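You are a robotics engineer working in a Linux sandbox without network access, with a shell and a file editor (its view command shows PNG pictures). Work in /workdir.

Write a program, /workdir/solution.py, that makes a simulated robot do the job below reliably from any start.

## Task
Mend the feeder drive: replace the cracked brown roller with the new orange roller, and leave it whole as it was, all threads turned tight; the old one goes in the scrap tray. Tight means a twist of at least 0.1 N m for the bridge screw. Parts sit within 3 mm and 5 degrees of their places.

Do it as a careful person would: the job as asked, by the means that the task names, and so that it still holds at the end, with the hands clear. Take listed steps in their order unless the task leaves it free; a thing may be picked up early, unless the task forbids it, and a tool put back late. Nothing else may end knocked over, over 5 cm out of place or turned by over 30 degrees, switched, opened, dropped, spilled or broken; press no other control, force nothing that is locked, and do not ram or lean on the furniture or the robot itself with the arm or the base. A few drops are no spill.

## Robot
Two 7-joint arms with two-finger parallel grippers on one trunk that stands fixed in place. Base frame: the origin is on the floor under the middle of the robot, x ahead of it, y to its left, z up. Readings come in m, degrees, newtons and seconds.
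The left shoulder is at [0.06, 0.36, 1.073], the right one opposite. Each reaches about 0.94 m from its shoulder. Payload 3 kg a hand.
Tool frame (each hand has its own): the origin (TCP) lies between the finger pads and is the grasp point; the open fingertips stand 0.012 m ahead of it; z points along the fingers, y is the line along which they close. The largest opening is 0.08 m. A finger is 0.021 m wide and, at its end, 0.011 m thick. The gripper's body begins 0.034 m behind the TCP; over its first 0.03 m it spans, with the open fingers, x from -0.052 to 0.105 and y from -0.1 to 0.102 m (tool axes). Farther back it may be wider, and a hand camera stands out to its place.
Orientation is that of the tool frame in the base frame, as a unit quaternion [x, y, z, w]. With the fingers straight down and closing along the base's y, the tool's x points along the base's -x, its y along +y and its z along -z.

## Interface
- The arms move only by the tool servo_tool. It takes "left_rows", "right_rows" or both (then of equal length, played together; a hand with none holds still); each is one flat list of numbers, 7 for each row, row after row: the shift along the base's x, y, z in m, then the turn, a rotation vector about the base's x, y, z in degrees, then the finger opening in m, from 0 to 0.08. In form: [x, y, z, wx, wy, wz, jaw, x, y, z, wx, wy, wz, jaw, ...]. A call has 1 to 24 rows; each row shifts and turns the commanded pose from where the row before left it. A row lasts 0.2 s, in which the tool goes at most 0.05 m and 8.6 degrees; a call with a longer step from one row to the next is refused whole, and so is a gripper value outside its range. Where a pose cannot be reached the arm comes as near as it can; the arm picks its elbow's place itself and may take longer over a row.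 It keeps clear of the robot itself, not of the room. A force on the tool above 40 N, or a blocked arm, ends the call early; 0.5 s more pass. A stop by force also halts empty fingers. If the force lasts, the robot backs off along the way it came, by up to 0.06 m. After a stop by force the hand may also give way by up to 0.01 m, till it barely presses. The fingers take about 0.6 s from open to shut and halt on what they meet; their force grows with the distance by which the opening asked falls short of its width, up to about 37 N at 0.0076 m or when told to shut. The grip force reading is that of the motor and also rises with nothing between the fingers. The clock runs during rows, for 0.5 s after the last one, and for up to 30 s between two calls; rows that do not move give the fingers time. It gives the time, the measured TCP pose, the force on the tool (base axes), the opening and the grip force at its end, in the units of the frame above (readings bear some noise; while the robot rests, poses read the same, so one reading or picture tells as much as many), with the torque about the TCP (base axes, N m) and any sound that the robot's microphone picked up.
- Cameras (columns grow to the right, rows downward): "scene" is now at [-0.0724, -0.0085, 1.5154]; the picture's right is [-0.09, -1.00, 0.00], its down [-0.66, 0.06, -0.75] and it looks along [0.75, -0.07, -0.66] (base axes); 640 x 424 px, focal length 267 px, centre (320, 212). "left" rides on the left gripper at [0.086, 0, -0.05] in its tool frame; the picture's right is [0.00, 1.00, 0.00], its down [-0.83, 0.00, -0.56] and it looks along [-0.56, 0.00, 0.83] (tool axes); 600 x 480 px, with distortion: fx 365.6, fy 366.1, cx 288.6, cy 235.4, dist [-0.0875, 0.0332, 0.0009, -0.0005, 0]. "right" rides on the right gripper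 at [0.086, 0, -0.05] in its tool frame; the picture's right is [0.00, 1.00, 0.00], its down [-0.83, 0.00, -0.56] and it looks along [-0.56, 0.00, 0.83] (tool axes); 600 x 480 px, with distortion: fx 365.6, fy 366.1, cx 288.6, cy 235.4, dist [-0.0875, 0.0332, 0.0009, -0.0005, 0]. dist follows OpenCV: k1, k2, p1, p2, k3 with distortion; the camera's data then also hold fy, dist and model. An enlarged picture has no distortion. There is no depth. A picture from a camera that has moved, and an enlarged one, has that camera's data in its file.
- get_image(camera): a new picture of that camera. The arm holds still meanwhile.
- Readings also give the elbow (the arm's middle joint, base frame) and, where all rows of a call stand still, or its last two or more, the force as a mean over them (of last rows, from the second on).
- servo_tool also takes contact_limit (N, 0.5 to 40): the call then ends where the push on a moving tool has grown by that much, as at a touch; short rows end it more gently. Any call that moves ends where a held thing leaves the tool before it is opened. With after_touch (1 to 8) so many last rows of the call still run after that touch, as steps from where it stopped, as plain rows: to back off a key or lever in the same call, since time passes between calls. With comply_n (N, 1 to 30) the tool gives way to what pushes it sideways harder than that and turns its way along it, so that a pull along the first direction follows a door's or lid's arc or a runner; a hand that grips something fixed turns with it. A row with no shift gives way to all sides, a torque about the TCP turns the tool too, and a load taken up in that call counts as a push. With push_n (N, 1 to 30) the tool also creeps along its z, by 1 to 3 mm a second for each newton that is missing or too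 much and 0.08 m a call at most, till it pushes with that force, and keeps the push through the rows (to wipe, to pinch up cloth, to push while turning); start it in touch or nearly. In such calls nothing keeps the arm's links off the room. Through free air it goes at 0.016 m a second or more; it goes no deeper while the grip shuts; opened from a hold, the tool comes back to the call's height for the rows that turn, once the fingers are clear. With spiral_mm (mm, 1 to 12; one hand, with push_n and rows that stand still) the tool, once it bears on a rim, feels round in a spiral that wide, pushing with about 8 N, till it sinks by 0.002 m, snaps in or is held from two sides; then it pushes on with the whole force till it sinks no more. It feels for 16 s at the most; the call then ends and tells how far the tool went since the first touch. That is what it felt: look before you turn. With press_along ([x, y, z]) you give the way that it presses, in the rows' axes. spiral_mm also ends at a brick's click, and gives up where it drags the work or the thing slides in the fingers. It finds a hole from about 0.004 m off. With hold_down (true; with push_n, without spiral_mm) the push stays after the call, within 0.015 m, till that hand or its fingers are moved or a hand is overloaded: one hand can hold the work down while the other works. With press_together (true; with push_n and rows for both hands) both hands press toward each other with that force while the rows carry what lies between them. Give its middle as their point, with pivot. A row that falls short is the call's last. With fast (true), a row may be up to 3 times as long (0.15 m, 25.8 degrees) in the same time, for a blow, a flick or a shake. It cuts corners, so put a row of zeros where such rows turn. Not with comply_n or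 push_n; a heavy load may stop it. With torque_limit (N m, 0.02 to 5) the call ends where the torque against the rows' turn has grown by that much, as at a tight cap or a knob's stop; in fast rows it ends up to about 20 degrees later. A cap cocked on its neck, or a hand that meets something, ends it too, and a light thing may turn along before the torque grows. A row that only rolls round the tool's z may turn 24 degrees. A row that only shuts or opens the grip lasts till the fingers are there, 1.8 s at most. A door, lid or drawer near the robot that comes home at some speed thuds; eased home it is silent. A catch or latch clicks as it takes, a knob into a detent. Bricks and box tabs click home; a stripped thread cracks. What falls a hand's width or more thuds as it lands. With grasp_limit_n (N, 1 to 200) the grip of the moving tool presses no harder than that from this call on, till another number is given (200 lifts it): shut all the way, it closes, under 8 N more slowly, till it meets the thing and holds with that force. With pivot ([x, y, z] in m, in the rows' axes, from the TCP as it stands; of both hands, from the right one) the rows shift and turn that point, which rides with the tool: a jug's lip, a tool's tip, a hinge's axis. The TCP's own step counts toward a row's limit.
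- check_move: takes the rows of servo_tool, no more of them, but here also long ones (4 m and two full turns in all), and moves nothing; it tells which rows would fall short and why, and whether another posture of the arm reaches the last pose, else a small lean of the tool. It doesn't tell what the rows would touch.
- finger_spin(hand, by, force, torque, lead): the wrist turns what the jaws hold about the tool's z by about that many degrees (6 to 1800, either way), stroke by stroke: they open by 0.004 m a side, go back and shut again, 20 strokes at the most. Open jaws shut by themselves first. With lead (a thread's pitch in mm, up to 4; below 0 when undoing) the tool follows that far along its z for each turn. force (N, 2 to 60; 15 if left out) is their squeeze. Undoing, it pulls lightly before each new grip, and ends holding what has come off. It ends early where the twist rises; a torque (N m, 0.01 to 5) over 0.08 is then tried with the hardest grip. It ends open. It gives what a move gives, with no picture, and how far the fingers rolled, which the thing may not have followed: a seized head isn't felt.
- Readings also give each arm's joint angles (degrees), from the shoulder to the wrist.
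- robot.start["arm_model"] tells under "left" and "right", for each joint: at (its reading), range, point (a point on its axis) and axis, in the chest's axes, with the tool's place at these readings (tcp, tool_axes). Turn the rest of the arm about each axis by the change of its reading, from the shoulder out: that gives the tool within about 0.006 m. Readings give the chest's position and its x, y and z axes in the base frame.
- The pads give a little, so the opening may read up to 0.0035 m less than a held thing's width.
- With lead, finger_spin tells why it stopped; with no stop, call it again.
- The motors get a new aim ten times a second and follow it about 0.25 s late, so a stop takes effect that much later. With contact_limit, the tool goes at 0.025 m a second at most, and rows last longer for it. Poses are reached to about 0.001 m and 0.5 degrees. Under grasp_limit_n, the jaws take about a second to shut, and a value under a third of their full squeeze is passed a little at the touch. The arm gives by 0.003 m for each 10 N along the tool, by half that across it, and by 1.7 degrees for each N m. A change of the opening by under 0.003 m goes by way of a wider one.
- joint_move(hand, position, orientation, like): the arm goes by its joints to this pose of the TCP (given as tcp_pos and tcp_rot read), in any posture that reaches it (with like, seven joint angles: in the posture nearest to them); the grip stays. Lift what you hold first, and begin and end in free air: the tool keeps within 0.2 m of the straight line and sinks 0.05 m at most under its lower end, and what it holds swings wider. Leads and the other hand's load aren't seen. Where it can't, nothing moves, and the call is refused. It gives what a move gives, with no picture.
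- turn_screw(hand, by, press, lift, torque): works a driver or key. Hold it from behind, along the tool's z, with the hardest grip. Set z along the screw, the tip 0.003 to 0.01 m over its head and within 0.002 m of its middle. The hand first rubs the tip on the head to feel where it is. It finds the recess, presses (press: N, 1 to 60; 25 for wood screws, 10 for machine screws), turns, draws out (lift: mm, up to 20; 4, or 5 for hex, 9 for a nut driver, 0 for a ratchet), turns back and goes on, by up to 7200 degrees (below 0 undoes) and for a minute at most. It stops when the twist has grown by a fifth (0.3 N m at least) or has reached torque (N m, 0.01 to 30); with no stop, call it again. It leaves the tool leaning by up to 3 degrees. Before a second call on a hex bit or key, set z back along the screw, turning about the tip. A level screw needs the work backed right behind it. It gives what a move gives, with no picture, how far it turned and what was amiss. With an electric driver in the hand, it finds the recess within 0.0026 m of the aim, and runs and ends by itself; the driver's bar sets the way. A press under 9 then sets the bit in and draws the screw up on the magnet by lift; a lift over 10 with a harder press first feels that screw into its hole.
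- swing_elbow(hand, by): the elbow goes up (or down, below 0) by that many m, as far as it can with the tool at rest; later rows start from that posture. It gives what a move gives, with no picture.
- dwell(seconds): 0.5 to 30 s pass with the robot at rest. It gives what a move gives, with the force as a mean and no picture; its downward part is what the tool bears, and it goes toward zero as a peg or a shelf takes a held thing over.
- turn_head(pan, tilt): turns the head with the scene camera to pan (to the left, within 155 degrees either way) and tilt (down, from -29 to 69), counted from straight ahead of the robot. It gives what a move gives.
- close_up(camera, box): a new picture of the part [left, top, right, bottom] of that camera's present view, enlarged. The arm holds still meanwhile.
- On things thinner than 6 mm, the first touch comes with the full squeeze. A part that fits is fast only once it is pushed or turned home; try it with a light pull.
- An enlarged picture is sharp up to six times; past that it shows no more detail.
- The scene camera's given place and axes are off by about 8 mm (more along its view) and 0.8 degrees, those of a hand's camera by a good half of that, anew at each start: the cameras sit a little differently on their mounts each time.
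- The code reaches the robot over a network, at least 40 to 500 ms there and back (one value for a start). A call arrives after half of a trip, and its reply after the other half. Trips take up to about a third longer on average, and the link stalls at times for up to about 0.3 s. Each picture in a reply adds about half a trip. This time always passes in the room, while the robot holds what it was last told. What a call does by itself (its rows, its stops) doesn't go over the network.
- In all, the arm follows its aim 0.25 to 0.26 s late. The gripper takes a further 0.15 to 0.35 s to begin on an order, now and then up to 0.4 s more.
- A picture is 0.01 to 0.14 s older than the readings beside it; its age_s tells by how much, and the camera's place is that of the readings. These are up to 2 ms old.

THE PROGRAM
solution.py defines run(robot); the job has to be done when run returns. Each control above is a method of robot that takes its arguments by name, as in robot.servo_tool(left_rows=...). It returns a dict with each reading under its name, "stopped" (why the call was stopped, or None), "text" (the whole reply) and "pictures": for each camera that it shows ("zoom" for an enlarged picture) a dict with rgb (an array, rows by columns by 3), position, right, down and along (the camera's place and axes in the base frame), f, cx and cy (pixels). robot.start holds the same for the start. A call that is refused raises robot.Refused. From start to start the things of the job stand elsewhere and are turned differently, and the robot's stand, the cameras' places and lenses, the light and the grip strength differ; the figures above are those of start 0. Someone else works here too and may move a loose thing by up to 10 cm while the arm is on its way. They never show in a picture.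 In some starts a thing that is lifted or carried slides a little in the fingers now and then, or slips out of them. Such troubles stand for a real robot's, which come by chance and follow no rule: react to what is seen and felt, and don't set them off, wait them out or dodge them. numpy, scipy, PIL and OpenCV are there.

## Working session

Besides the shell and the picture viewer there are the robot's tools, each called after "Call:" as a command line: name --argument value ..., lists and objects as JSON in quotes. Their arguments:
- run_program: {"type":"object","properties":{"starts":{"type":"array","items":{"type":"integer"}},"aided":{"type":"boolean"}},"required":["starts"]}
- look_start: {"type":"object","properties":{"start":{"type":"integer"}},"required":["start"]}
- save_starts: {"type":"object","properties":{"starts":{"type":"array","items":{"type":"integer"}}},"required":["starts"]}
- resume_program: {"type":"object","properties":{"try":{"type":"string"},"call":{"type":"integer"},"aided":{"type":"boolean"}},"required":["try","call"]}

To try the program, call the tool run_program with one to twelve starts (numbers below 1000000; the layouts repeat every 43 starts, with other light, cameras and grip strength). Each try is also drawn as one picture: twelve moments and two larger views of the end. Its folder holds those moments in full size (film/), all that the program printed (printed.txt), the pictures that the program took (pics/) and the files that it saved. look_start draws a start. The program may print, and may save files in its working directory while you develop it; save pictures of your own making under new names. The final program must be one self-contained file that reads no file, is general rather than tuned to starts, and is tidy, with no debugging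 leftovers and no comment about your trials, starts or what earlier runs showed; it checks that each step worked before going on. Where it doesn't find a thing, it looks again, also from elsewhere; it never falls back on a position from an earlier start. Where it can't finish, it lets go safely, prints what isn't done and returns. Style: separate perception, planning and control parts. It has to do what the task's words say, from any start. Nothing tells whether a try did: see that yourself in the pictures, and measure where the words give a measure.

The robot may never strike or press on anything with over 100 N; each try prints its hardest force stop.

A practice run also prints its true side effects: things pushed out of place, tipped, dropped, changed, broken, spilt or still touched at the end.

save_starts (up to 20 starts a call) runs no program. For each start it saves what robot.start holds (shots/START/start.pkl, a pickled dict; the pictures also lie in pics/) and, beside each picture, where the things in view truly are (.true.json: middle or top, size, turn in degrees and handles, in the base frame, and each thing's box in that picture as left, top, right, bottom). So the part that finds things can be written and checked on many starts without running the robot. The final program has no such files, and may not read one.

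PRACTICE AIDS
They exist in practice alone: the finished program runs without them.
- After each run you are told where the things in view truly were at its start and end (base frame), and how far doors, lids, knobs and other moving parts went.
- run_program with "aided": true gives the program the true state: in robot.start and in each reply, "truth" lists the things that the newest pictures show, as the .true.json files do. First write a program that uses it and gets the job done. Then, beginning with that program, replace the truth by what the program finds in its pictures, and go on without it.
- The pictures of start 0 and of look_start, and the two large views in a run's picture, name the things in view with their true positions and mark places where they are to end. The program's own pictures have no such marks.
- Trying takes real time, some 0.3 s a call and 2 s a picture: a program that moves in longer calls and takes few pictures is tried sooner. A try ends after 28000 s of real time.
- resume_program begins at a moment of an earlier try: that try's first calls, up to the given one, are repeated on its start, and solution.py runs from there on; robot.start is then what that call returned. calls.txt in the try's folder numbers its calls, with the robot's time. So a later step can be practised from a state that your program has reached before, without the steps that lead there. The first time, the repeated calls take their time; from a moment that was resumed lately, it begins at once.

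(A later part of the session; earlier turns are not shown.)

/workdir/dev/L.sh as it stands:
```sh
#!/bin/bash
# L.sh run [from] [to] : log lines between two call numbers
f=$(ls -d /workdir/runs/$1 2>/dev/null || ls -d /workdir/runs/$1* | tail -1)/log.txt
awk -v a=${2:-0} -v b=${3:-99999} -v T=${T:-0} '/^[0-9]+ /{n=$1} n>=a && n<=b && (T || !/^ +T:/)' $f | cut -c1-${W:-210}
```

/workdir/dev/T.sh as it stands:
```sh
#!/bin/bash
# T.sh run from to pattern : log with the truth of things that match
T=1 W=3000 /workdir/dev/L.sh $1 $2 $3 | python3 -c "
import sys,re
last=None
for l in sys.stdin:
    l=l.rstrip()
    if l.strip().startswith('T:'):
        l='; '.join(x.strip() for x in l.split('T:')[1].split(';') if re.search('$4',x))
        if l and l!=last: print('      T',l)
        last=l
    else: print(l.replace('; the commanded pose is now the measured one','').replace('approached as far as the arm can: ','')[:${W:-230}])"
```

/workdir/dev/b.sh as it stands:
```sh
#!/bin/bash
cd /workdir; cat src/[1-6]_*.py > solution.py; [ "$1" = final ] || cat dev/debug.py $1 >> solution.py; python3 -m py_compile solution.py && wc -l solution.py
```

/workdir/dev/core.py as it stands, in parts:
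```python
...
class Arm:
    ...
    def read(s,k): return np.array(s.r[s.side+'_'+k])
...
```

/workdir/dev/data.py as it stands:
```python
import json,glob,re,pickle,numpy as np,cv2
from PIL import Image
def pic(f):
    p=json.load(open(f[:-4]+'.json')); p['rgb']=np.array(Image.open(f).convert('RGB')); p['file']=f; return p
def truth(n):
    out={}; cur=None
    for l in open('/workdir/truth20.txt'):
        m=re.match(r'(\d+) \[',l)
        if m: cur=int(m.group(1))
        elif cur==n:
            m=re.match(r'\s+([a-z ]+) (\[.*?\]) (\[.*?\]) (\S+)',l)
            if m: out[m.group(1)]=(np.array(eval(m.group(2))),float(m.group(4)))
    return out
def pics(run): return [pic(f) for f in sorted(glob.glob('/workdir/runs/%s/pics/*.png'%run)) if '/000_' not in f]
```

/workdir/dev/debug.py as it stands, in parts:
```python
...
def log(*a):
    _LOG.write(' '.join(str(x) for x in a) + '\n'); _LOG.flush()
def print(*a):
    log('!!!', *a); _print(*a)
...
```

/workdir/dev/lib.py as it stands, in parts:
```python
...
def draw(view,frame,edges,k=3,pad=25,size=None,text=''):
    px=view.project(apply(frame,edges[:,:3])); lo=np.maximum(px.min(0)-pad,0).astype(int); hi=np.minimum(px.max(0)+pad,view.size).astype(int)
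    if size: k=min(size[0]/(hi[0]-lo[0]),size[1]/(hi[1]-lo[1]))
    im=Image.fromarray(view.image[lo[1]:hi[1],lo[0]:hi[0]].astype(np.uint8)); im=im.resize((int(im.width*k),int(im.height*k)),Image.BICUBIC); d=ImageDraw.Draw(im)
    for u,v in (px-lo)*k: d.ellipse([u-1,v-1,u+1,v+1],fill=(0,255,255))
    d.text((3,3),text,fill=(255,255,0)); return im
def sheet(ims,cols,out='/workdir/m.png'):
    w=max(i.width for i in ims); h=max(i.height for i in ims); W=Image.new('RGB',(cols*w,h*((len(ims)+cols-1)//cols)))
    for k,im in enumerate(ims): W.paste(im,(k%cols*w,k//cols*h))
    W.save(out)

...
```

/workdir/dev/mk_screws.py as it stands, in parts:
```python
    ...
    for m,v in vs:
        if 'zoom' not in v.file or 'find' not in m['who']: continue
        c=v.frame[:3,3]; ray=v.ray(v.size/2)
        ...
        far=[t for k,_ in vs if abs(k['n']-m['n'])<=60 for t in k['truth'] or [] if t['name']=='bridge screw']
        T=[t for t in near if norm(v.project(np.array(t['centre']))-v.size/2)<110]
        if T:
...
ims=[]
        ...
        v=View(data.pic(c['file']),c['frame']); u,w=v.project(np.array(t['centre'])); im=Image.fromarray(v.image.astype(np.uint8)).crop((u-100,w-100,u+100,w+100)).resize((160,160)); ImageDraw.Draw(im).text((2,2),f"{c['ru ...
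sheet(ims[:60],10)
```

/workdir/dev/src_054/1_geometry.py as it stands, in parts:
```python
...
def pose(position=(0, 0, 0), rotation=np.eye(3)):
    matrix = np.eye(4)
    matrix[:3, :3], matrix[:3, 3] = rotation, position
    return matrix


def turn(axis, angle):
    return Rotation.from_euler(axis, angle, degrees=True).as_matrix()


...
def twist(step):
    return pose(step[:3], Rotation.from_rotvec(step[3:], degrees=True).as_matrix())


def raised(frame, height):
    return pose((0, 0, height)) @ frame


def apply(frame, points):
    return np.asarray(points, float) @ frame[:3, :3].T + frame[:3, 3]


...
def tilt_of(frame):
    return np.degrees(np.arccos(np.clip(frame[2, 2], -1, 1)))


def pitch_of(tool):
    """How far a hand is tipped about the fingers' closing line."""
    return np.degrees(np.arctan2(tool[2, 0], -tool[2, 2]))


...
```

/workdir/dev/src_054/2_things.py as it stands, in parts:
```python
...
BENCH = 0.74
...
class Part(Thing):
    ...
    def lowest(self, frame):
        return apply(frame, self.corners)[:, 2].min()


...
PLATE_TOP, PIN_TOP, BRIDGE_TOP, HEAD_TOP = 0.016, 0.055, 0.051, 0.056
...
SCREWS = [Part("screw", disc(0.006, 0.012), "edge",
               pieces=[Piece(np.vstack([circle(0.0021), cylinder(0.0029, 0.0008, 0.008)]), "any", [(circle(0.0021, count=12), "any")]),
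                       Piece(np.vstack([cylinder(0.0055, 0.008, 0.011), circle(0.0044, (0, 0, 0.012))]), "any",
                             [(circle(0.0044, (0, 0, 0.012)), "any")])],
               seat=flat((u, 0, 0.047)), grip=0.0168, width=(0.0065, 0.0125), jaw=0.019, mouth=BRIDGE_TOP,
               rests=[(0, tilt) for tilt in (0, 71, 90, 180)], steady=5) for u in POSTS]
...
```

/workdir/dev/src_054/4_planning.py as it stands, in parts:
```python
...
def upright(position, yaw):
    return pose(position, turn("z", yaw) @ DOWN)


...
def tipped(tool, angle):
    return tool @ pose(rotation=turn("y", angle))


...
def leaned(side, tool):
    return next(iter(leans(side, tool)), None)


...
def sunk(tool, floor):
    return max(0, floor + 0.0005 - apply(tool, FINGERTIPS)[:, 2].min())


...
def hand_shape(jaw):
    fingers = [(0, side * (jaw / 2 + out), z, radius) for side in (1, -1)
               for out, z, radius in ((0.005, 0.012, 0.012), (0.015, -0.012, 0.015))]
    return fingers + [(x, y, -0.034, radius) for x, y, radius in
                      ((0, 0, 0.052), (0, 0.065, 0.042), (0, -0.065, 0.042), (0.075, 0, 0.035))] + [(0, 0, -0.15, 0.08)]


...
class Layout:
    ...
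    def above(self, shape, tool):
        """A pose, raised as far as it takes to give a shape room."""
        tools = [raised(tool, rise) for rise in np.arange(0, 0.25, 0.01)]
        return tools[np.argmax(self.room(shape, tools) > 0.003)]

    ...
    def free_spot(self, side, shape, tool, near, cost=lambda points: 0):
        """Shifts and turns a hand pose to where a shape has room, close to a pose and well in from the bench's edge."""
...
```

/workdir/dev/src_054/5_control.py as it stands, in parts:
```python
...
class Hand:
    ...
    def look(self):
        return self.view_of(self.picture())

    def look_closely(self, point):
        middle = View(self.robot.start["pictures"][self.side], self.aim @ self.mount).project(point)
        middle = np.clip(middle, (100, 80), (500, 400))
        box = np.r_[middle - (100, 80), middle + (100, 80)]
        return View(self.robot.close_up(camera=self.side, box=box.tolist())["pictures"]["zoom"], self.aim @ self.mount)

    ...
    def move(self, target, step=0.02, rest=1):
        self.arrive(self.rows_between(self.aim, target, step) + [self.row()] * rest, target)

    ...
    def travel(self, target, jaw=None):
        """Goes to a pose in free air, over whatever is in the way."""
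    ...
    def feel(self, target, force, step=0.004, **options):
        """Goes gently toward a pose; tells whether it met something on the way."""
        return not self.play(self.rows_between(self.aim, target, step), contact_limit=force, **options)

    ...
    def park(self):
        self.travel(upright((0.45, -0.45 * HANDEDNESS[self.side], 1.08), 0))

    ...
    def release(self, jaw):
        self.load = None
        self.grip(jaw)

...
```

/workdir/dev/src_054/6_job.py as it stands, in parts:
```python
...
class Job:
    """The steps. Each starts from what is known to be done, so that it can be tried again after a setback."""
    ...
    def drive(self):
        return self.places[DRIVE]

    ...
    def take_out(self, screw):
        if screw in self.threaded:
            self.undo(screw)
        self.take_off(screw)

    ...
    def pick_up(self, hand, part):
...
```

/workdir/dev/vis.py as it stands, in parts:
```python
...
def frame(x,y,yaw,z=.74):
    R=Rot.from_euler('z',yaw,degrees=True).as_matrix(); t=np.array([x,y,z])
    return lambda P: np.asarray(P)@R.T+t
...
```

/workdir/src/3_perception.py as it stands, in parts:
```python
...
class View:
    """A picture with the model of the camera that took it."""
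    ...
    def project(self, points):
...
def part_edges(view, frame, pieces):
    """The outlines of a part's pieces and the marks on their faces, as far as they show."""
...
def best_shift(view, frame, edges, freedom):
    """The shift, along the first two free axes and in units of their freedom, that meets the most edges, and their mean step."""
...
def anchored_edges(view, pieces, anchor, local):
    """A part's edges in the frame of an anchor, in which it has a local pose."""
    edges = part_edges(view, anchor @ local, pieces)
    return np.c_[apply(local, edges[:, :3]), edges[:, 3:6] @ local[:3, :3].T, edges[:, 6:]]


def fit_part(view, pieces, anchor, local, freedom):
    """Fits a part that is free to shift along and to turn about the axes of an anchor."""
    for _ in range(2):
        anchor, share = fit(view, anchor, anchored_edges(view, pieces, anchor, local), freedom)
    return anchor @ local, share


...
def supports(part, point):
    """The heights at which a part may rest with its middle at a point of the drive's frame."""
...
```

View /workdir/m.png

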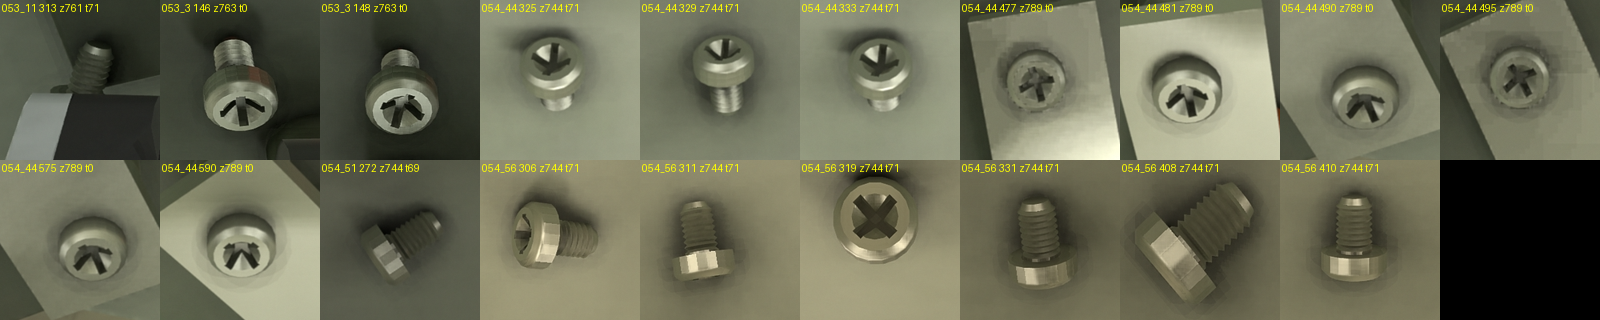

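```bash
cd /workdir; cat dev/e2.py; cat > dev/e40.py <<'E'

def _screws(self):
    self.right.park()
    r=self.robot.get_image(camera='scene')
    return [t for t in r['truth'] if t['name']=='bridge screw']
def _leantest(self):
    h=self.right
    tool=self.layout.free_spot('right',[(0,0,.012,.13)],upright((0,0,BENCH+.012),0),h.aim)
    if tool is None: tool=upright((.66,-.45,BENCH+.012),0)
    for a in (0,20,26,32,38,-32,-40,-48,-56):
        t=tipped(upright(tool[:3,3],0 if a<0 else 180),a); t=raised(t,sunk(t,BENCH))
        try:
            h.travel(raised(t,.05),.029); h.feel(raised(t,-.004),3)
            log('LEAN',a,'pitch',round(pitch_of(t)),'camz',round(apply(t,(.086,0,-.05))[2]*1e3),'touch over expected',round((h.aim[2,3]-t[2,3])*1e3,1)); h.move(raised(h.aim,.06))
        except Setback as e: log('LEAN',a,e); h.aim=h.measured
def _shoot(self,p):
    h=self.right; rng=self.rng
    for i,yaw in enumerate(np.array([-50,10,70,130,-20,100])+rng.uniform(-10,10,6)):
        t=upright((*p[:2],p[2]+.06),yaw) if i<4 else upright((*p[:2],BENCH+.2),yaw)@pose((rng.uniform(0,.12),rng.uniform(-.08,.08),0))
        t=leaned('right',t)
        if t is None: continue
        try:
            h.travel(self.layout.above(hand_shape(.029),t),.029 if i<4 else .08)
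        except Setback as e: h.aim=h.measured; continue
        h.look(); h.look_closely(p+rng.uniform(-.002,.002,3))
def _exp(self):
    h=self.right; self.rng=rng=np.random.default_rng(int(abs(self.drive[0,3])*1e6))
    if LEANTEST: _leantest(self)
    for k,S in enumerate(SCREWS):
        self.take_out(S)
        for j in range(1):
            self.pick_up(h,S)
            if k==0: h.move(tipped(raised(h.aim,.02),15))
            else: h.travel(self.drive@upright((rng.uniform(-.1,.1),rng.uniform(-.045,.045),.085),90))
            at=h.aim[:3,3].copy(); h.release(.03); self.robot.dwell(seconds=8); h.move(raised(h.aim,.05))
            T=_screws(self); log('SCREWS',T)
            t=min(T,key=lambda t:norm(np.array(t['centre'])[:2]-at[:2])+(1 if t['tilt']<2 and k==0 else 0))
            _shoot(self,np.array(t['centre']))
_steps=Job.steps
Job.steps=lambda self:_steps(self)[:2]+[('exp',lambda:_exp(self))]
_att=Job.attempt
def attempt(self,name,step):
    if name!='exp': return _att(self,name,step)
    try: step()
    except Setback as e: print('exp',e)
    return True
Job.attempt=attempt
LEANTEST=True
E
dev/b.sh dev/e40.py
```

```text
# emulated drops inside the whole job
import zlib
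_drop = {'left': None, 'plan': {}}
_play = Hand.play
def play(self, rows, **o):
    name = self.load and self.load.name
    if name is None: _drop['left'] = None
    elif _drop['left'] is None and _drop['plan'].get(name):
        _drop['left'] = _drop['plan'][name].pop(0) or 9
    if name and _drop['left'] is not None and not o.keys() & {'push_n', 'contact_limit'}:
        rows = [np.array(r) for r in rows]
        for k, r in enumerate(rows):
            _drop['left'] -= norm(r[:3])
            if _drop['left'] < 0:
                rows = rows[:k + 4]
                for q in rows[max(0, k - 1):]: q[6] = self.gap + 0.006
                _drop['left'] = None; lost = self.load; self.load = None
                _play(self, rows); self.grip(0)
                print('dropped', lost.name, _state['n'])
                raise Setback('the %s slipped (emulated)' % lost.name)
    return _play(self, rows, **o)
Hand.play = play
_steps = Job.steps
def steps(self):
    rng = np.random.default_rng(zlib.crc32(self.robot.start['pictures']['scene']['rgb'].tobytes()) + SEED)
    _drop['plan'] = PLAN(lambda a, b: rng.uniform(a, b))
    return KEEP(self, _steps(self))
Job.steps = steps
1815 solution.py
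```

Call:
run_program --starts '[55,44]' --aided true

```text
start 55: the program ran to its end; ended at 314 s after 127 calls; force stops 0; side effects: none; picture: runs/055_start55/film.png
truly, at the start (base frame, m): feeder drive base middle [0.765, -0.005, 0.767], turned -116.0 degrees; tape sprocket middle [0.775, 0.015, 0.772], turned -116.0 degrees; new orange roller middle [0.688, -0.18, 0.749], turned -73.0 degrees; brass spacer middle [0.755, -0.026, 0.781], turned -116.0 degrees; steel bridge middle [0.765, -0.005, 0.797], turned -116.0 degrees; bridge screw middle [0.795, 0.058, 0.789], turned -116.0 degrees; bridge screw middle [0.735, -0.068, 0.789], turned -116.0 degrees; cracked brown roller middle [0.755, -0.026, 0.768], turned -116.0 degrees; scrap top [0.8, 0.25, 0.744], turned -90.0 degrees; cross screwdriver middle [0.782, -0.306, 0.846], turned -107.0 degrees; scrap tray middle [0.8, 0.25, 0.755], turned -90.0 degrees
truly, at the end (base frame, m): feeder drive base middle [0.675, -0.027, 0.767], turned -117.0 degrees; tape sprocket middle [0.685, -0.007, 0.772], turned -117.0 degrees; new orange roller middle [0.688, -0.18, 0.749], turned -73.0 degrees; brass spacer middle [0.665, -0.047, 0.781], turned -117.0 degrees; steel bridge middle [0.675, -0.027, 0.797], turned -117.0 degrees; bridge screw middle [0.706, 0.036, 0.789], turned -117.0 degrees; bridge screw middle [0.794, -0.138, 0.744], turned 96.0 degrees; cracked brown roller middle [0.665, -0.047, 0.768], turned -117.0 degrees; scrap top [0.8, 0.25, 0.744], turned -90.0 degrees; cross screwdriver middle [0.782, -0.306, 0.846], turned -107.0 degrees
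exp the right hand can't get where it should
The feeder drive is mended.

start 44: the program ran to its end; ended at 443 s after 217 calls; force stops 1, the hardest at 40 N; side effects: none; picture: runs/055_start44/film.png
truly, at the start (base frame, m): feeder drive base middle [0.73, -0.023, 0.767], turned -139.0 degrees; tape sprocket middle [0.747, -0.008, 0.772], turned -139.0 degrees; new orange roller middle [0.701, -0.25, 0.749], turned -16.0 degrees; brass spacer middle [0.713, -0.038, 0.781], turned -139.0 degrees; steel bridge middle [0.73, -0.023, 0.797], turned -139.0 degrees; bridge screw middle [0.782, 0.023, 0.789], turned -139.0 degrees; bridge screw middle [0.677, -0.069, 0.789], turned -139.0 degrees; cracked brown roller middle [0.713, -0.038, 0.768], turned -139.0 degrees; scrap top [0.85, 0.3, 0.744], turned -90.0 degrees; cross screwdriver middle [0.832, -0.255, 0.846], turned -107.0 degrees; scrap tray middle [0.85, 0.3, 0.755], turned -90.0 degrees
truly, at the end (base frame, m): feeder drive base middle [0.706, -0.104, 0.767], turned -139.0 degrees; tape sprocket middle [0.722, -0.089, 0.772], turned -139.0 degrees; new orange roller middle [0.701, -0.25, 0.749], turned -16.0 degrees; brass spacer middle [0.689, -0.119, 0.781], turned -139.0 degrees; steel bridge middle [0.706, -0.104, 0.797], turned -139.0 degrees; bridge screw middle [0.672, -0.09, 0.763], turned -140.0 degrees; bridge screw middle [0.735, -0.325, 0.744], turned -177.0 degrees; cracked brown roller middle [0.689, -0.119, 0.768], turned -139.0 degrees; scrap top [0.85, 0.3, 0.744], turned -90.0 degrees
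The feeder drive is mended.
```

```bash
cd /workdir; grep -h LEAN runs/055*/log.txt; grep -n "mount right" runs/055_start55/log.txt | head -3; W=260 dev/L.sh 055_start55 116 127 | grep -v "fit \|search" | tail -8;  grep -h "over 40\|40 N" runs/055_start44/log.txt | cut -c1-250
```

```text
LEAN 0 pitch 0 camz 802 touch over expected -0.5
LEAN 20 pitch 20 camz 832 touch over expected -0.1
LEAN 26 pitch 26 camz 839 touch over expected -0.6
LEAN 32 pitch 32 camz 844 touch over expected -0.5
LEAN 38 pitch 38 camz 849 touch over expected -0.5
LEAN -32 pitch -32 camz 753 touch over expected 0.3
LEAN -40 pitch -40 camz 739 touch over expected 7.7
LEAN -48 pitch -48 camz 726 touch over expected 21.3
LEAN -56 the right hand can't get where it should
LEAN 0 pitch 0 camz 802 touch over expected -1.3
LEAN 20 pitch 20 camz 832 touch over expected -0.5
LEAN 26 pitch 26 camz 839 touch over expected -1.1
LEAN 32 pitch 32 camz 844 touch over expected 0.8
LEAN 38 pitch 38 camz 849 touch over expected -0.9
LEAN -32 pitch -32 camz 753 touch over expected 0.2
LEAN -40 pitch -40 camz 739 touch over expected 7.6
LEAN -48 pitch -48 camz 726 touch over expected 22.1
LEAN -56 pitch -56 camz 713 touch over expected 35.1
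2:      mount right [ 79.7   1.4 -38.1] [-34.26  -0.08  90.35]
25:      mount right [ 79.7   1.9 -38.2] [-34.24  -0.23  90.64]
30:      mount right [ 79.7   1.7 -38.2] [-34.21  -0.19  90.55]
!!! exp the right hand can't get where it should
===== 122 take the hands away
123 l recover.withdraw.grip t302 [ 452.4  446.  1078. ] y-0/0.2 F [0.3, -0.8, -0.4] Mz 0.01 g 0.0802 
124 r recover.withdraw.grip t304 [ 775.9 -141.7  934.4] y15/14.5 F [0.1, 0.5, -0.2] Mz -0.01 g 0.0299 
125 r leave.recover.withdraw t305 [ 775.9 -141.7  934.4] y15/14.5 F [-0.4, -0.5, 0.4] Mz 0.0 g 0.0299 right hand out of reach, approached as far as the arm can: row 1 (row 1: the arm is stretched; short by 0.008 m and 0.0 degrees)
126 l leave.travel t308 [ 448.   449.6 1079.7] y-0/0.2 F [0.4, -0.2, 0.0] Mz 0.01 g 0.0802 
127 r leave.travel t314 [ 448.7 -451.5 1078.4] y-0/0.4 F [-0.7, -0.2, 0.2] Mz 0.01 g 0.0299 
!!! The feeder drive is mended.
40 r feel t94 [ 763.8 -438.6  755.7] y180/32.0 F [-0.3, -0.8, -1.1] Mz -0.03 g 0.0295 stopped in row 14 (right hand): the force on the tool passed its limit at 40 N (the readings are from after the stop); the commanded pose is now the measured one
```

```bash
cd /workdir; sed -i 's/^LEANTEST=True/LEANTEST=False/' dev/e40.py; python3 - <<'E'
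s=open('/workdir/dev/e40.py').read()
s=s.replace("""        t=leaned('right',t)
        if t is None: continue
        try:
            h.travel(self.layout.above(hand_shape(.029),t),.029 if i<4 else .08)""","""        t=leaned('right',self.layout.above(hand_shape(.029),t))
        if t is None: continue
        try:
            h.travel(t,.029 if i<4 else .08)""")
s=s.replace("h.move(tipped(raised(h.aim,.02),15))","h.move(tipped(raised(h.aim,.01),25))")
open('/workdir/dev/e40.py','w').write(s)
E
dev/b.sh dev/e40.py
```

```text
1815 solution.py
```

Call:
run_program --starts '[43,45,46,47,49,51,52,54]' --aided true

```text
start 43: the program ran to its end; ended at 385 s after 185 calls; force stops 0; side effects: none; picture: runs/056_start43/film.png
truly, at the start (base frame, m): feeder drive base middle [0.826, -0.167, 0.767], turned -36.0 degrees; tape sprocket middle [0.808, -0.154, 0.772], turned -36.0 degrees; new orange roller middle [0.697, -0.413, 0.749], turned -144.0 degrees; brass spacer middle [0.844, -0.18, 0.781], turned -36.0 degrees; steel bridge middle [0.826, -0.167, 0.797], turned -36.0 degrees; bridge screw middle [0.77, -0.126, 0.789], turned -36.0 degrees; bridge screw middle [0.883, -0.208, 0.789], turned -36.0 degrees; cracked brown roller middle [0.844, -0.18, 0.768], turned -36.0 degrees; scrap top [0.78, 0.055, 0.744], turned 74.0 degrees; cross screwdriver middle [0.832, -0.355, 0.846], turned -107.0 degrees; scrap tray middle [0.78, 0.055, 0.755], turned 74.0 degrees
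truly, at the end (base frame, m): feeder drive base middle [0.746, -0.17, 0.767], turned -37.0 degrees; tape sprocket middle [0.728, -0.156, 0.772], turned -37.0 degrees; new orange roller middle [0.697, -0.413, 0.749], turned -144.0 degrees; brass spacer middle [0.765, -0.183, 0.781], turned -36.0 degrees; steel bridge middle [0.747, -0.17, 0.797], turned -37.0 degrees; bridge screw middle [0.686, -0.165, 0.763], turned 13.0 degrees; bridge screw middle [0.709, -0.218, 0.744], turned -25.0 degrees; cracked brown roller middle [0.765, -0.183, 0.768], turned -36.0 degrees; scrap top [0.78, 0.055, 0.744], turned 74.0 degrees
The feeder drive is mended.

start 45: the program ran to its end; ended at 433 s after 202 calls; force stops 0; side effects: none; picture: runs/056_start45/film.png
truly, at the start (base frame, m): feeder drive base middle [0.716, 0.037, 0.767], turned -83.0 degrees; tape sprocket middle [0.713, 0.059, 0.772], turned -83.0 degrees; new orange roller middle [0.629, -0.269, 0.749], turned 97.0 degrees; brass spacer middle [0.719, 0.014, 0.781], turned -83.0 degrees; steel bridge middle [0.716, 0.037, 0.797], turned -83.0 degrees; bridge screw middle [0.707, 0.106, 0.789], turned -83.0 degrees; bridge screw middle [0.725, -0.033, 0.789], turned -83.0 degrees; cracked brown roller middle [0.719, 0.014, 0.768], turned -83.0 degrees; scrap top [0.8, 0.25, 0.744], turned -90.0 degrees; cross screwdriver middle [0.782, -0.306, 0.846], turned -107.0 degrees; scrap tray middle [0.8, 0.25, 0.755], turned -90.0 degrees
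truly, at the end (base frame, m): feeder drive base middle [0.674, 0.027, 0.767], turned -84.0 degrees; tape sprocket middle [0.671, 0.049, 0.772], turned -83.0 degrees; new orange roller middle [0.629, -0.269, 0.749], turned 97.0 degrees; steel bridge middle [0.674, 0.027, 0.797], turned -84.0 degrees; bridge screw middle [0.641, 0.021, 0.763], turned -72.0 degrees; bridge screw middle [0.77, -0.076, 0.744], turned 54.0 degrees; cracked brown roller middle [0.677, 0.005, 0.768], turned -84.0 degrees; scrap top [0.8, 0.25, 0.744], turned -90.0 degrees; cross screwdriver middle [0.782, -0.306, 0.846], turned -107.0 degrees
The feeder drive is mended.

start 46: the program ran to its end; ended at 304 s after 165 calls; force stops 0; side effects: none; picture: runs/056_start46/film.png
truly, at the start (base frame, m): feeder drive base middle [0.696, 0.046, 0.767], turned -40.0 degrees; tape sprocket middle [0.679, 0.06, 0.772], turned -40.0 degrees; new orange roller middle [0.733, -0.215, 0.749], turned 180.0 degrees; brass spacer middle [0.713, 0.031, 0.781], turned -40.0 degrees; steel bridge middle [0.696, 0.046, 0.797], turned -40.0 degrees; bridge screw middle [0.643, 0.091, 0.789], turned -40.0 degrees; bridge screw middle [0.749, 0.0, 0.789], turned -40.0 degrees; cracked brown roller middle [0.713, 0.031, 0.768], turned -40.0 degrees; scrap top [0.8, 0.25, 0.744], turned -90.0 degrees; cross screwdriver middle [0.782, -0.306, 0.846], turned -107.0 degrees; scrap tray middle [0.8, 0.25, 0.755], turned -90.0 degrees
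truly, at the end (base frame, m): feeder drive base middle [0.676, 0.036, 0.767], turned -40.0 degrees; tape sprocket middle [0.658, 0.051, 0.772], turned -40.0 degrees; new orange roller middle [0.733, -0.215, 0.749], turned 180.0 degrees; steel bridge middle [0.676, 0.036, 0.797], turned -40.0 degrees; bridge screw middle [0.751, -0.139, 0.746], turned -20.0 degrees; bridge screw middle [0.757, -0.124, 0.746], turned 19.0 degrees; cracked brown roller middle [0.693, 0.022, 0.768], turned -40.0 degrees; scrap top [0.8, 0.25, 0.744], turned -90.0 degrees; cross screwdriver middle [0.782, -0.306, 0.846], turned -107.0 degrees
exp something is in the way of the screw
The feeder drive is mended.

start 47: the program ran to its end; ended at 401 s after 191 calls; force stops 0; side effects: none; picture: runs/056_start47/film.png
truly, at the start (base frame, m): feeder drive base middle [0.665, -0.046, 0.767], turned -86.0 degrees; tape sprocket middle [0.664, -0.023, 0.772], turned -86.0 degrees; new orange roller middle [0.674, -0.397, 0.749], turned 113.0 degrees; brass spacer middle [0.667, -0.068, 0.781], turned -86.0 degrees; steel bridge middle [0.665, -0.046, 0.797], turned -86.0 degrees; bridge screw middle [0.66, 0.024, 0.789], turned -86.0 degrees; bridge screw middle [0.671, -0.116, 0.789], turned -86.0 degrees; cracked brown roller middle [0.667, -0.068, 0.768], turned -86.0 degrees; scrap top [0.8, 0.15, 0.744], turned -90.0 degrees; cross screwdriver middle [0.782, -0.405, 0.846], turned -107.0 degrees; scrap tray middle [0.8, 0.15, 0.755], turned -90.0 degrees
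truly, at the end (base frame, m): feeder drive base middle [0.667, -0.046, 0.767], turned -86.0 degrees; tape sprocket middle [0.666, -0.024, 0.772], turned -86.0 degrees; new orange roller middle [0.674, -0.397, 0.749], turned 113.0 degrees; brass spacer middle [0.669, -0.068, 0.781], turned -86.0 degrees; steel bridge middle [0.667, -0.046, 0.797], turned -86.0 degrees; bridge screw middle [0.695, -0.075, 0.761], turned 17.0 degrees; bridge screw middle [0.761, -0.247, 0.744], turned 28.0 degrees; cracked brown roller middle [0.669, -0.068, 0.768], turned -86.0 degrees; scrap top [0.8, 0.15, 0.744], turned -90.0 degrees; cross screwdriver middle [0.782, -0.405, 0.846], turned -107.0 degrees
The feeder drive is mended.

start 49: the program ran to its end; ended at 319 s after 149 calls; force stops 0; side effects: none; picture: runs/056_start49/film.png
truly, at the start (base frame, m): feeder drive base middle [0.735, -0.167, 0.767], turned -45.0 degrees; tape sprocket middle [0.719, -0.151, 0.772], turned -45.0 degrees; new orange roller middle [0.646, -0.349, 0.749], turned 78.0 degrees; brass spacer middle [0.751, -0.182, 0.781], turned -45.0 degrees; steel bridge middle [0.735, -0.167, 0.797], turned -45.0 degrees; bridge screw middle [0.685, -0.117, 0.789], turned -45.0 degrees; bridge screw middle [0.785, -0.216, 0.789], turned -45.0 degrees; cracked brown roller middle [0.751, -0.182, 0.768], turned -45.0 degrees; scrap top [0.85, 0.2, 0.744], turned -90.0 degrees; cross screwdriver middle [0.832, -0.355, 0.846], turned -107.0 degrees; scrap tray middle [0.85, 0.2, 0.755], turned -90.0 degrees
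truly, at the end (base frame, m): feeder drive base middle [0.735, -0.157, 0.767], turned -45.0 degrees; tape sprocket middle [0.718, -0.142, 0.772], turned -44.0 degrees; new orange roller middle [0.646, -0.349, 0.749], turned 78.0 degrees; brass spacer middle [0.751, -0.173, 0.781], turned -44.0 degrees; steel bridge middle [0.735, -0.157, 0.797], turned -45.0 degrees; bridge screw middle [0.685, -0.108, 0.793], turned -45.0 degrees; bridge screw middle [0.756, -0.266, 0.744], turned -52.0 degrees; cracked brown roller middle [0.751, -0.173, 0.768], turned -44.0 degrees; scrap top [0.85, 0.2, 0.744], turned -90.0 degrees
exp the screw doesn't lift
The feeder drive is mended.

start 51: the program ran to its end; ended at 192 s after 95 calls; force stops 0; side effects: none; picture: runs/056_start51/film.png
truly, at the start (base frame, m): feeder drive base middle [0.768, 0.011, 0.767], turned -93.0 degrees; tape sprocket middle [0.769, 0.034, 0.772], turned -93.0 degrees; new orange roller middle [0.687, -0.245, 0.749], turned -51.0 degrees; brass spacer middle [0.767, -0.011, 0.781], turned -93.0 degrees; steel bridge middle [0.768, 0.011, 0.797], turned -93.0 degrees; bridge screw middle [0.772, 0.081, 0.789], turned -93.0 degrees; bridge screw middle [0.764, -0.059, 0.789], turned -93.0 degrees; cracked brown roller middle [0.767, -0.011, 0.768], turned -93.0 degrees; scrap top [0.85, 0.3, 0.744], turned -90.0 degrees; cross screwdriver middle [0.832, -0.255, 0.846], turned -107.0 degrees; scrap tray middle [0.85, 0.3, 0.755], turned -90.0 degrees
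truly, at the end (base frame, m): feeder drive base middle [0.708, -0.039, 0.767], turned -94.0 degrees; tape sprocket middle [0.709, -0.017, 0.772], turned -94.0 degrees; new orange roller middle [0.687, -0.245, 0.749], turned -51.0 degrees; brass spacer middle [0.706, -0.062, 0.781], turned -94.0 degrees; steel bridge middle [0.708, -0.039, 0.797], turned -94.0 degrees; bridge screw middle [0.712, 0.03, 0.789], turned -94.0 degrees; bridge screw middle [0.71, -0.305, 0.744], turned -91.0 degrees; cracked brown roller middle [0.706, -0.062, 0.768], turned -94.0 degrees; scrap top [0.85, 0.3, 0.744], turned -90.0 degrees
exp something is in the way of the screw
The feeder drive is mended.

start 52: the program ran to its end; ended at 438 s after 184 calls; force stops 0; side effects: none; picture: runs/056_start52/film.png
truly, at the start (base frame, m): feeder drive base middle [0.726, -0.065, 0.767], turned -87.0 degrees; tape sprocket middle [0.725, -0.043, 0.772], turned -87.0 degrees; new orange roller middle [0.656, -0.273, 0.749], turned 142.0 degrees; brass spacer middle [0.727, -0.088, 0.781], turned -87.0 degrees; steel bridge middle [0.726, -0.065, 0.797], turned -87.0 degrees; bridge screw middle [0.722, 0.004, 0.789], turned -87.0 degrees; bridge screw middle [0.73, -0.135, 0.789], turned -87.0 degrees; cracked brown roller middle [0.727, -0.088, 0.768], turned -87.0 degrees; scrap top [0.85, 0.2, 0.744], turned -90.0 degrees; scrap tray middle [0.85, 0.2, 0.755], turned -90.0 degrees; cross screwdriver middle [0.832, -0.356, 0.846], turned -107.0 degrees
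truly, at the end (base frame, m): feeder drive base middle [0.726, -0.066, 0.767], turned -87.0 degrees; tape sprocket middle [0.725, -0.044, 0.772], turned -87.0 degrees; new orange roller middle [0.656, -0.273, 0.749], turned 142.0 degrees; brass spacer middle [0.727, -0.088, 0.781], turned -87.0 degrees; steel bridge middle [0.726, -0.066, 0.797], turned -87.0 degrees; bridge screw middle [0.754, 0.022, 0.761], turned -139.0 degrees; bridge screw middle [0.75, -0.182, 0.744], turned 72.0 degrees; cracked brown roller middle [0.727, -0.088, 0.768], turned -87.0 degrees; scrap top [0.85, 0.2, 0.744], turned -90.0 degrees
The feeder drive is mended.

start 54: the program ran to its end; ended at 357 s after 175 calls; force stops 0; side effects: none; picture: runs/056_start54/film.png
truly, at the start (base frame, m): feeder drive base middle [0.657, -0.064, 0.767], turned -105.0 degrees; tape sprocket middle [0.663, -0.042, 0.772], turned -105.0 degrees; new orange roller middle [0.612, -0.413, 0.749], turned -107.0 degrees; brass spacer middle [0.652, -0.086, 0.781], turned -105.0 degrees; steel bridge middle [0.657, -0.064, 0.797], turned -105.0 degrees; bridge screw middle [0.675, 0.004, 0.789], turned -105.0 degrees; bridge screw middle [0.64, -0.132, 0.789], turned -105.0 degrees; cracked brown roller middle [0.652, -0.086, 0.768], turned -105.0 degrees; scrap top [0.8, 0.15, 0.744], turned -90.0 degrees; scrap tray middle [0.8, 0.15, 0.755], turned -90.0 degrees; cross screwdriver middle [0.782, -0.406, 0.846], turned -107.0 degrees
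truly, at the end (base frame, m): feeder drive base middle [0.657, -0.064, 0.767], turned -105.0 degrees; tape sprocket middle [0.662, -0.042, 0.772], turned -105.0 degrees; new orange roller middle [0.612, -0.413, 0.749], turned -107.0 degrees; brass spacer middle [0.651, -0.086, 0.781], turned -105.0 degrees; steel bridge middle [0.657, -0.064, 0.797], turned -105.0 degrees; bridge screw middle [0.611, -0.123, 0.763], turned -114.0 degrees; bridge screw middle [0.776, -0.194, 0.744], turned -71.0 degrees; cracked brown roller middle [0.651, -0.086, 0.768], turned -105.0 degrees; scrap top [0.8, 0.15, 0.744], turned -90.0 degrees; cross screwdriver middle [0.782, -0.406, 0.846], turned -107.0 degrees
The feeder drive is mended.
```

```bash
cd /workdir; W=170 dev/T.sh 056_start51 68 92 screwb | grep -v "fit fit_part\|search orange\|fit_drive"; W=200 dev/T.sh 056_start49 128 145 screwb | grep -v "fit fit_part\|search orange\|fit_drive"
```

```text
68 r take_out.take_off.grip t142 [ 701.1 -110.4  804.8] y-4/0.2 F [-1.1, -0.2, 0.2] Mz -0.01 g 0.0095
69 r take_out.take_off.feel t143 [ 704.  -110.5  809.7] y-4/0.3 F [-0.7, -0.4, 0.0] Mz -0.01 g 0.0095
70 r take_out.take_off.feel t144 [ 703.3 -110.8  816.3] y-4/0.2 F [0.1, -0.4, -0.3] Mz 0.03 g 0.0095
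71 r take_off.lay_down.travel t149 [ 702.9 -306.3  783.6] y-4/0.3 F [-0.6, -0.2, 0.0] Mz 0.02 g 0.0095
72 r take_off.lay_down.feel t151 [ 703.3 -304.9  756.8] y-4/0.3 F [0.6, -0.4, -1.1] Mz 0.03 g 0.0095 stopped in row 8 (right hand): touch
73 r take_off.lay_down.grip t153 [ 703.3 -304.9  756.8] y-4/0.9 F [0.6, 0.2, -0.4] Mz -0.01 g 0.0185
74 r take_off.lay_down.move t154 [ 702.1 -305.4  795.3] y-4/0.9 F [-0.2, -0.2, -0.2] Mz -0.02 g 0.0185
75 r pick_up.find.travel t156 [ 704.8 -305.7  807.6] y15/0.3 F [-0.3, -0.4, -0.5] Mz -0.01 g 0.0284
76 close_up right pick_up.find.measure
      T screwb [712, 30, 789] -94.0/0; screwb [710, -305, 744] -91.0/71
77 get_image right pick_up.find.measure
      search edge [ 705. -307.  740.] y0 q0.98
78 close_up right pick_up.find.measure
      locate screw None
79 r find.leads.travel t162 [ 624.4 -305.4  939. ] y0/0.1 F [0.5, -0.9, 0.3] Mz -0.02 g 0.0797
80 get_image right pick_up.find.leads
      search edge [ 809. -209.  740.] y0 q0.97
81 r pick_up.find.travel t166 [ 806.9 -209.   927.5] y-45/16.1 F [-0.6, -0.2, 0.0] Mz 0.01 g 0.0295
82 close_up right pick_up.find.measure
83 get_image right pick_up.find.measure
      search edge [ 819. -203.  740.] y0 q0.89
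84 close_up right pick_up.find.measure
      locate screw None
      search edge [ 695. -243.  740.] y0 q0.92
85 r pick_up.find.travel t172 [ 695.4 -240.3  804.9] y-0/0.4 F [0.6, 0.5, -0.1] Mz 0.0 g 0.0295
86 close_up right pick_up.find.measure
87 get_image right pick_up.find.measure
      search edge [ 695. -245.  740.] y0 q0.93
88 close_up right pick_up.find.measure
      locate screw (array([ 690.4, -245. ,  746. ]), 'y-0/0 q0.32')
89 r pick_up.travel t177 [ 691.  -245.5  781.6] y-15/0.4 F [0.8, -0.1, 0.3] Mz 0.01 g 0.0295
90 r pick_up.feel t179 [ 690.8 -245.6  769.7] y-15/0.4 F [0.4, -0.9, -0.3] Mz 0.01 g 0.0295 stopped in row 6 (right hand): touch
!!! exp something is in the way of the screw
===== 90 take the hands away
91 l recover.withdraw.grip t180 [ 450.1  449.9 1078.9] y0/0.0 F [0.0, -0.2, 0.2] Mz 0.0 g 0.0801
92 r recover.withdraw.grip t181 [ 690.8 -245.6  769.7] y-15/0.4 F [-0.3, -0.1, 0.4] Mz -0.02 g 0.0295
128 r take_out.undo.grip t274 [ 686.7 -109.2  808.3] y-47/0.0 F [-1.5, -1.9, 1.5] Mz -0.01 g 0.0088
129 r take_out.undo.roll t277 [ 684.5 -109.5  808.8] y198/0.3 F [-4.9, 0.4, -0.8] Mz -0.01 g 0.0089
130 r undo.swing_back.grip t279 [ 684.6 -109.5  808.8] y198/0.3 F [-0.3, -0.6, 0.0] Mz 0.02 g 0.0189
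131 r take_out.undo.swing_back t283 [ 686.3 -108.6  808.6] y-47/0.3 F [0.1, 0.5, 0.9] Mz 0.03 g 0.0189
132 r take_out.undo.grip t285 [ 686.1 -108.9  808.6] y-47/0.2 F [-0.5, -1.2, 0.5] Mz 0.04 g 0.0089
133 r take_out.undo.roll t288 [ 685.5 -109.1  808.9] y197/0.3 F [-2.7, 3.2, -2.6] Mz -0.03 g 0.0089
134 r undo.screw_holds.feel t289 [ 685.5 -109.1  808.9] y197/0.3 F [-1.7, 4.4, -4.3] Mz 0.02 g 0.0089
135 r undo.screw_holds.move t290 [ 685.5 -109.1  808.8] y197/0.3 F [-3.5, 0.9, 0.9] Mz 0.0 g 0.0089
136 r undo.leave_screw.grip t292 [ 686.5 -108.4  809.8] y197/0.3 F [1.1, -0.4, -0.1] Mz 0.0 g 0.0192
137 r undo.leave_screw.move t293 [ 686.7 -107.4  840. ] y197/0.3 F [-0.2, -0.3, -0.5] Mz -0.02 g 0.0192
138 r undo.leave_screw.roll t295 [ 686.5 -107.6  841. ] y45/0.0 F [0.7, -0.1, 0.6] Mz -0.02 g 0.0192
139 r take_off.sight_drive.travel t297 [ 688.  -109.   857.9] y45/0.1 F [0.6, -0.6, 0.1] Mz 0.04 g 0.0192
140 get_image right take_out.take_off.sight_drive
      T screwb [685, -109, 793] -45.0/0; screwb [756, -266, 744] -52.0/71
141 r take_out.take_off.move t299 [ 684.6 -108.7  834. ] y45/0.1 F [0.2, -0.6, -0.5] Mz 0.01 g 0.0192
142 r take_out.take_off.feel t302 [ 683.1 -109.1  804.9] y45/0.1 F [0.2, 0.1, 0.2] Mz 0.02 g 0.0192
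143 r take_out.take_off.grip t303 [ 684.6 -108.7  804.9] y45/0.0 F [1.2, -2.0, 0.9] Mz 0.0 g 0.0098
144 r take_out.take_off.feel t305 [ 684.3 -108.8  804.9] y45/0.0 F [0.2, -0.8, 0.2] Mz -0.01 g 0.0098 stopped in row 2 (right hand): touch
!!! exp the screw doesn't lift
===== 144 take the hands away
145 l recover.withdraw.grip t306 [ 449.9  449.8 1079. ] y0/0.1 F [-0.4, 0.1, -0.5] Mz 0.02 g 0.0802
```

```bash
cd /workdir; sed -i "s/or 'find' not in m\['who'\]: continue/or not('find' in m['who'] or m['who']==''): continue/" dev/mk_screws.py; python3 - <<'E'
s=open('/workdir/dev/mk_screws.py').read()
s=s.replace("v.size/2)<110]","v.size/2)<110]; T.sort(key=lambda t:norm(v.project(np.array(t['centre']))-v.size/2))").replace("sheet(ims[:60],10)","ims=ims[19:]; sheet([i.resize((130,130)) for i in ims[:96]],12)")
open('/workdir/dev/mk_screws.py','w').write(s)
E
python3 dev/mk_screws.py
```

```text
Counter({None: 503, (746, 0): 61, (744, 71): 48, (763, 0): 26, (746, 180): 12, (761, 71): 12, (789, 0): 6, (744, 69): 1})
```

View /workdir/m.png

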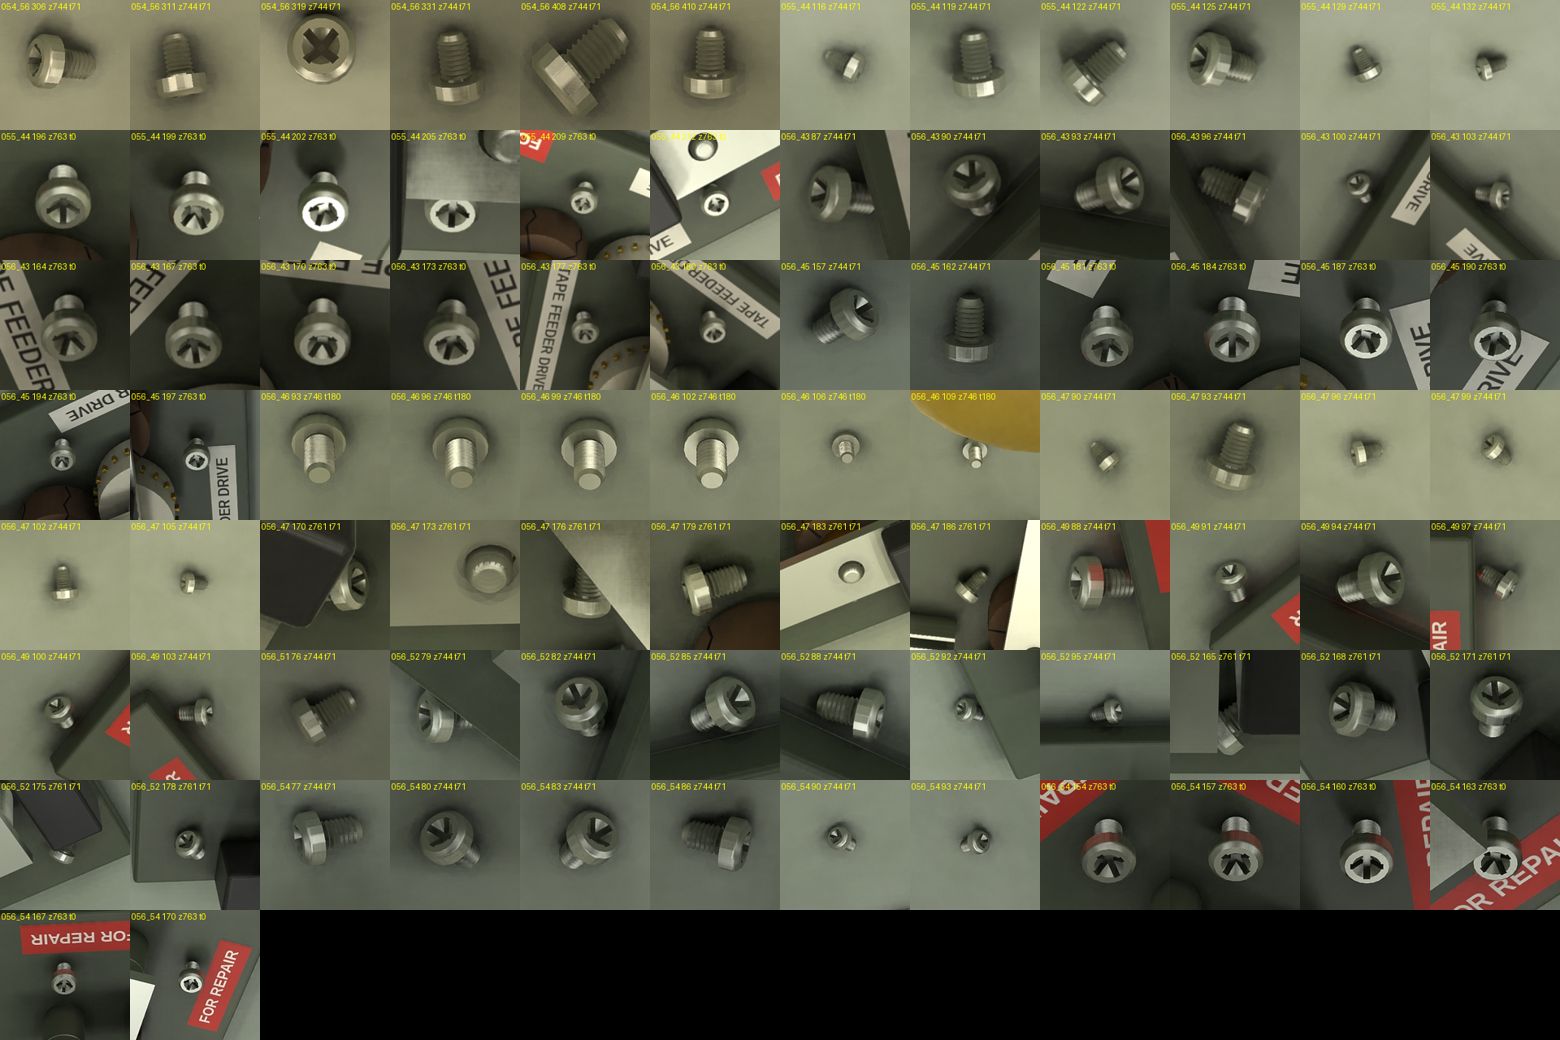

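```bash
cd /workdir; cat > dev/t43.py <<'E'
exec(open('/workdir/dev/lib.py').read())
import os,time,copy
from multiprocessing import Pool
S=SCREWS[0]
C=pickle.load(open('/workdir/dev/screws.pkl','rb'))
pos=[c for c in C if c['truth'] and c['truth']['centre'][2]<.785]; up=[c for c in pos if c['truth']['tilt']<3 and c['truth']['centre'][2]<.75]
pos=[c for c in pos if not any(c is u for u in up)]+up[::4]
neg=[c for c in C if not c['truth']][::5]
SC=float(os.environ.get('SC',6)); GAIN=int(os.environ.get('GAIN',1))
if os.environ.get('X'): exec(open(os.environ['X']).read())
def view_of(c):
    p=data.pic(c['file']); v=View(p,c['frame'])
    scale=v.focal[0]/norm(c['point']-v.frame[:3,3])/1e3; k=SC/scale
    v.image=cv2.resize(v.image,None,fx=k,fy=k,interpolation=cv2.INTER_AREA if k<1 else cv2.INTER_CUBIC); kk=np.array(v.image.shape[1::-1])/v.size
    v.size=np.array(v.image.shape[1::-1]); v.focal=v.focal*kk; v.centre=v.centre*kk; v.clear=np.ones(v.image.shape[:2],np.uint8)
    if GAIN:
        u,w=v.project(c['point']).astype(int); v.image*=128/v.image[max(0,w-60):w+60,max(0,u-60):u+60].mean()
    return v
def one(c):
    v=view_of(c); t0=time.time(); t=c['truth']; rng=np.random.default_rng(c['n'])
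    T,q=screw_pose(v,c['point']+rng.uniform(-.0025,.0025,3)*(1,1,0),c['drive'])
    ok=None
    if t and T is not None: ok=abs(tilt_of(T)-t['tilt'])<10 and norm(apply(T,(0,0,.006))-t['centre'])<.004
    name=f"{c['run'][:3]}_{c['run'][9:]} {c['n']} "+(f"t{t['tilt']}" if t else 'neg')+f" q{q:.2f}"+(f">{tilt_of(T):.0f}" if T is not None else '')
    im=draw(v,T,part_edges(v,T,S.pieces),size=(160,160),text=name) if T is not None else None
    return ok,q,name,im,time.time()-t0
with Pool() as p: R=p.map(one,pos+neg)
P,N=R[:len(pos)],R[len(pos):]
good=np.array([r[1] for r in P if r[0]]); wrong=np.array([r[1] for r in P if not r[0]]); nq=np.array([r[1] for r in N])
print('pos',len(P),'right',len(good),'pct',np.percentile(good,[0,5,10,25,50]).round(2),'wrong',np.sort(wrong).round(2),'neg top',np.sort(nq)[-8:].round(2),'t %.1f'%np.mean([r[4] for r in R]))
ims=[r[3] for r in P if not r[0] and r[3]][:20]+[r[3] for r in sorted([r for r in P if r[0]],key=lambda r:r[1])[:10]]+[r[3] for r in sorted(N,key=lambda r:-r[1])[:10]]
sheet([i for i in ims if i],10)
E
cat > /tmp/x1.py <<'E'
K=int(os.environ.get('K',8))
def screw_pose(view,point,drive):
    part=S
    camera, freedom = view.frame[:3, 3], np.array([0.8, 0.8, 0, 0, 0, 0]) * part.radius
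    guesses=[]
    for level, roll in product((0, PLATE_TOP, 0.019, 0.037, 0.047, BRIDGE_TOP), (0,71,180)):
        for yaw in range(0, 360, 12 if roll % 180 else 360):
            local = pose(rotation=turn("xyz", (roll, 0, yaw)))
            local = pose(-apply(local,(0,0,.007))) @ local
            height = BENCH + level - part.lowest(local)
            anchor = pose(camera + (point - camera) * (height - camera[2]) / (point[2] - camera[2]))
            if level in supports(part, (inv(drive) @ anchor)[:3, 3]):
                edges = anchored_edges(view, part.pieces, anchor, local)
                shift, step = best_shift(view, anchor, edges, freedom)
                guesses.append((step+100*(roll!=71), anchor @ twist(shift * freedom), local,level))
    best,bq=None,0
    for level in set(g[3] for g in guesses):
      for _,anchor,local,_ in sorted([g for g in guesses if g[3]==level],key=lambda g:-g[0])[:K]:
        T,q=fit_part(view,part.pieces,anchor,local,(.002,.002,.001,1,1,8))
        if q>bq: best,bq=T,q
    return best,bq
E
for sc in 4 6; do SC=$sc X=/tmp/x1.py OMP_NUM_THREADS=1 python3 dev/t43.py; done
```

```text
pos 115 right 97 pct [0.43 0.48 0.55 0.66 0.75] wrong [0.35 0.4  0.42 0.42 0.43 0.44 0.44 0.44 0.47 0.48 0.48 0.48 0.5  0.53 0.68 0.76 0.76 0.78] neg top [0.47 0.47 0.47 0.48 0.48 0.49 0.49 0.51] t 0.8
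pos 115 right 98 pct [0.35 0.47 0.55 0.63 0.73] wrong [0.3  0.32 0.42 0.43 0.43 0.5  0.55 0.59 0.6  0.63 0.67 0.69 0.7  0.72 0.73 0.74 0.74] neg top [0.41 0.41 0.42 0.42 0.43 0.44 0.46 0.51] t 1.6
```

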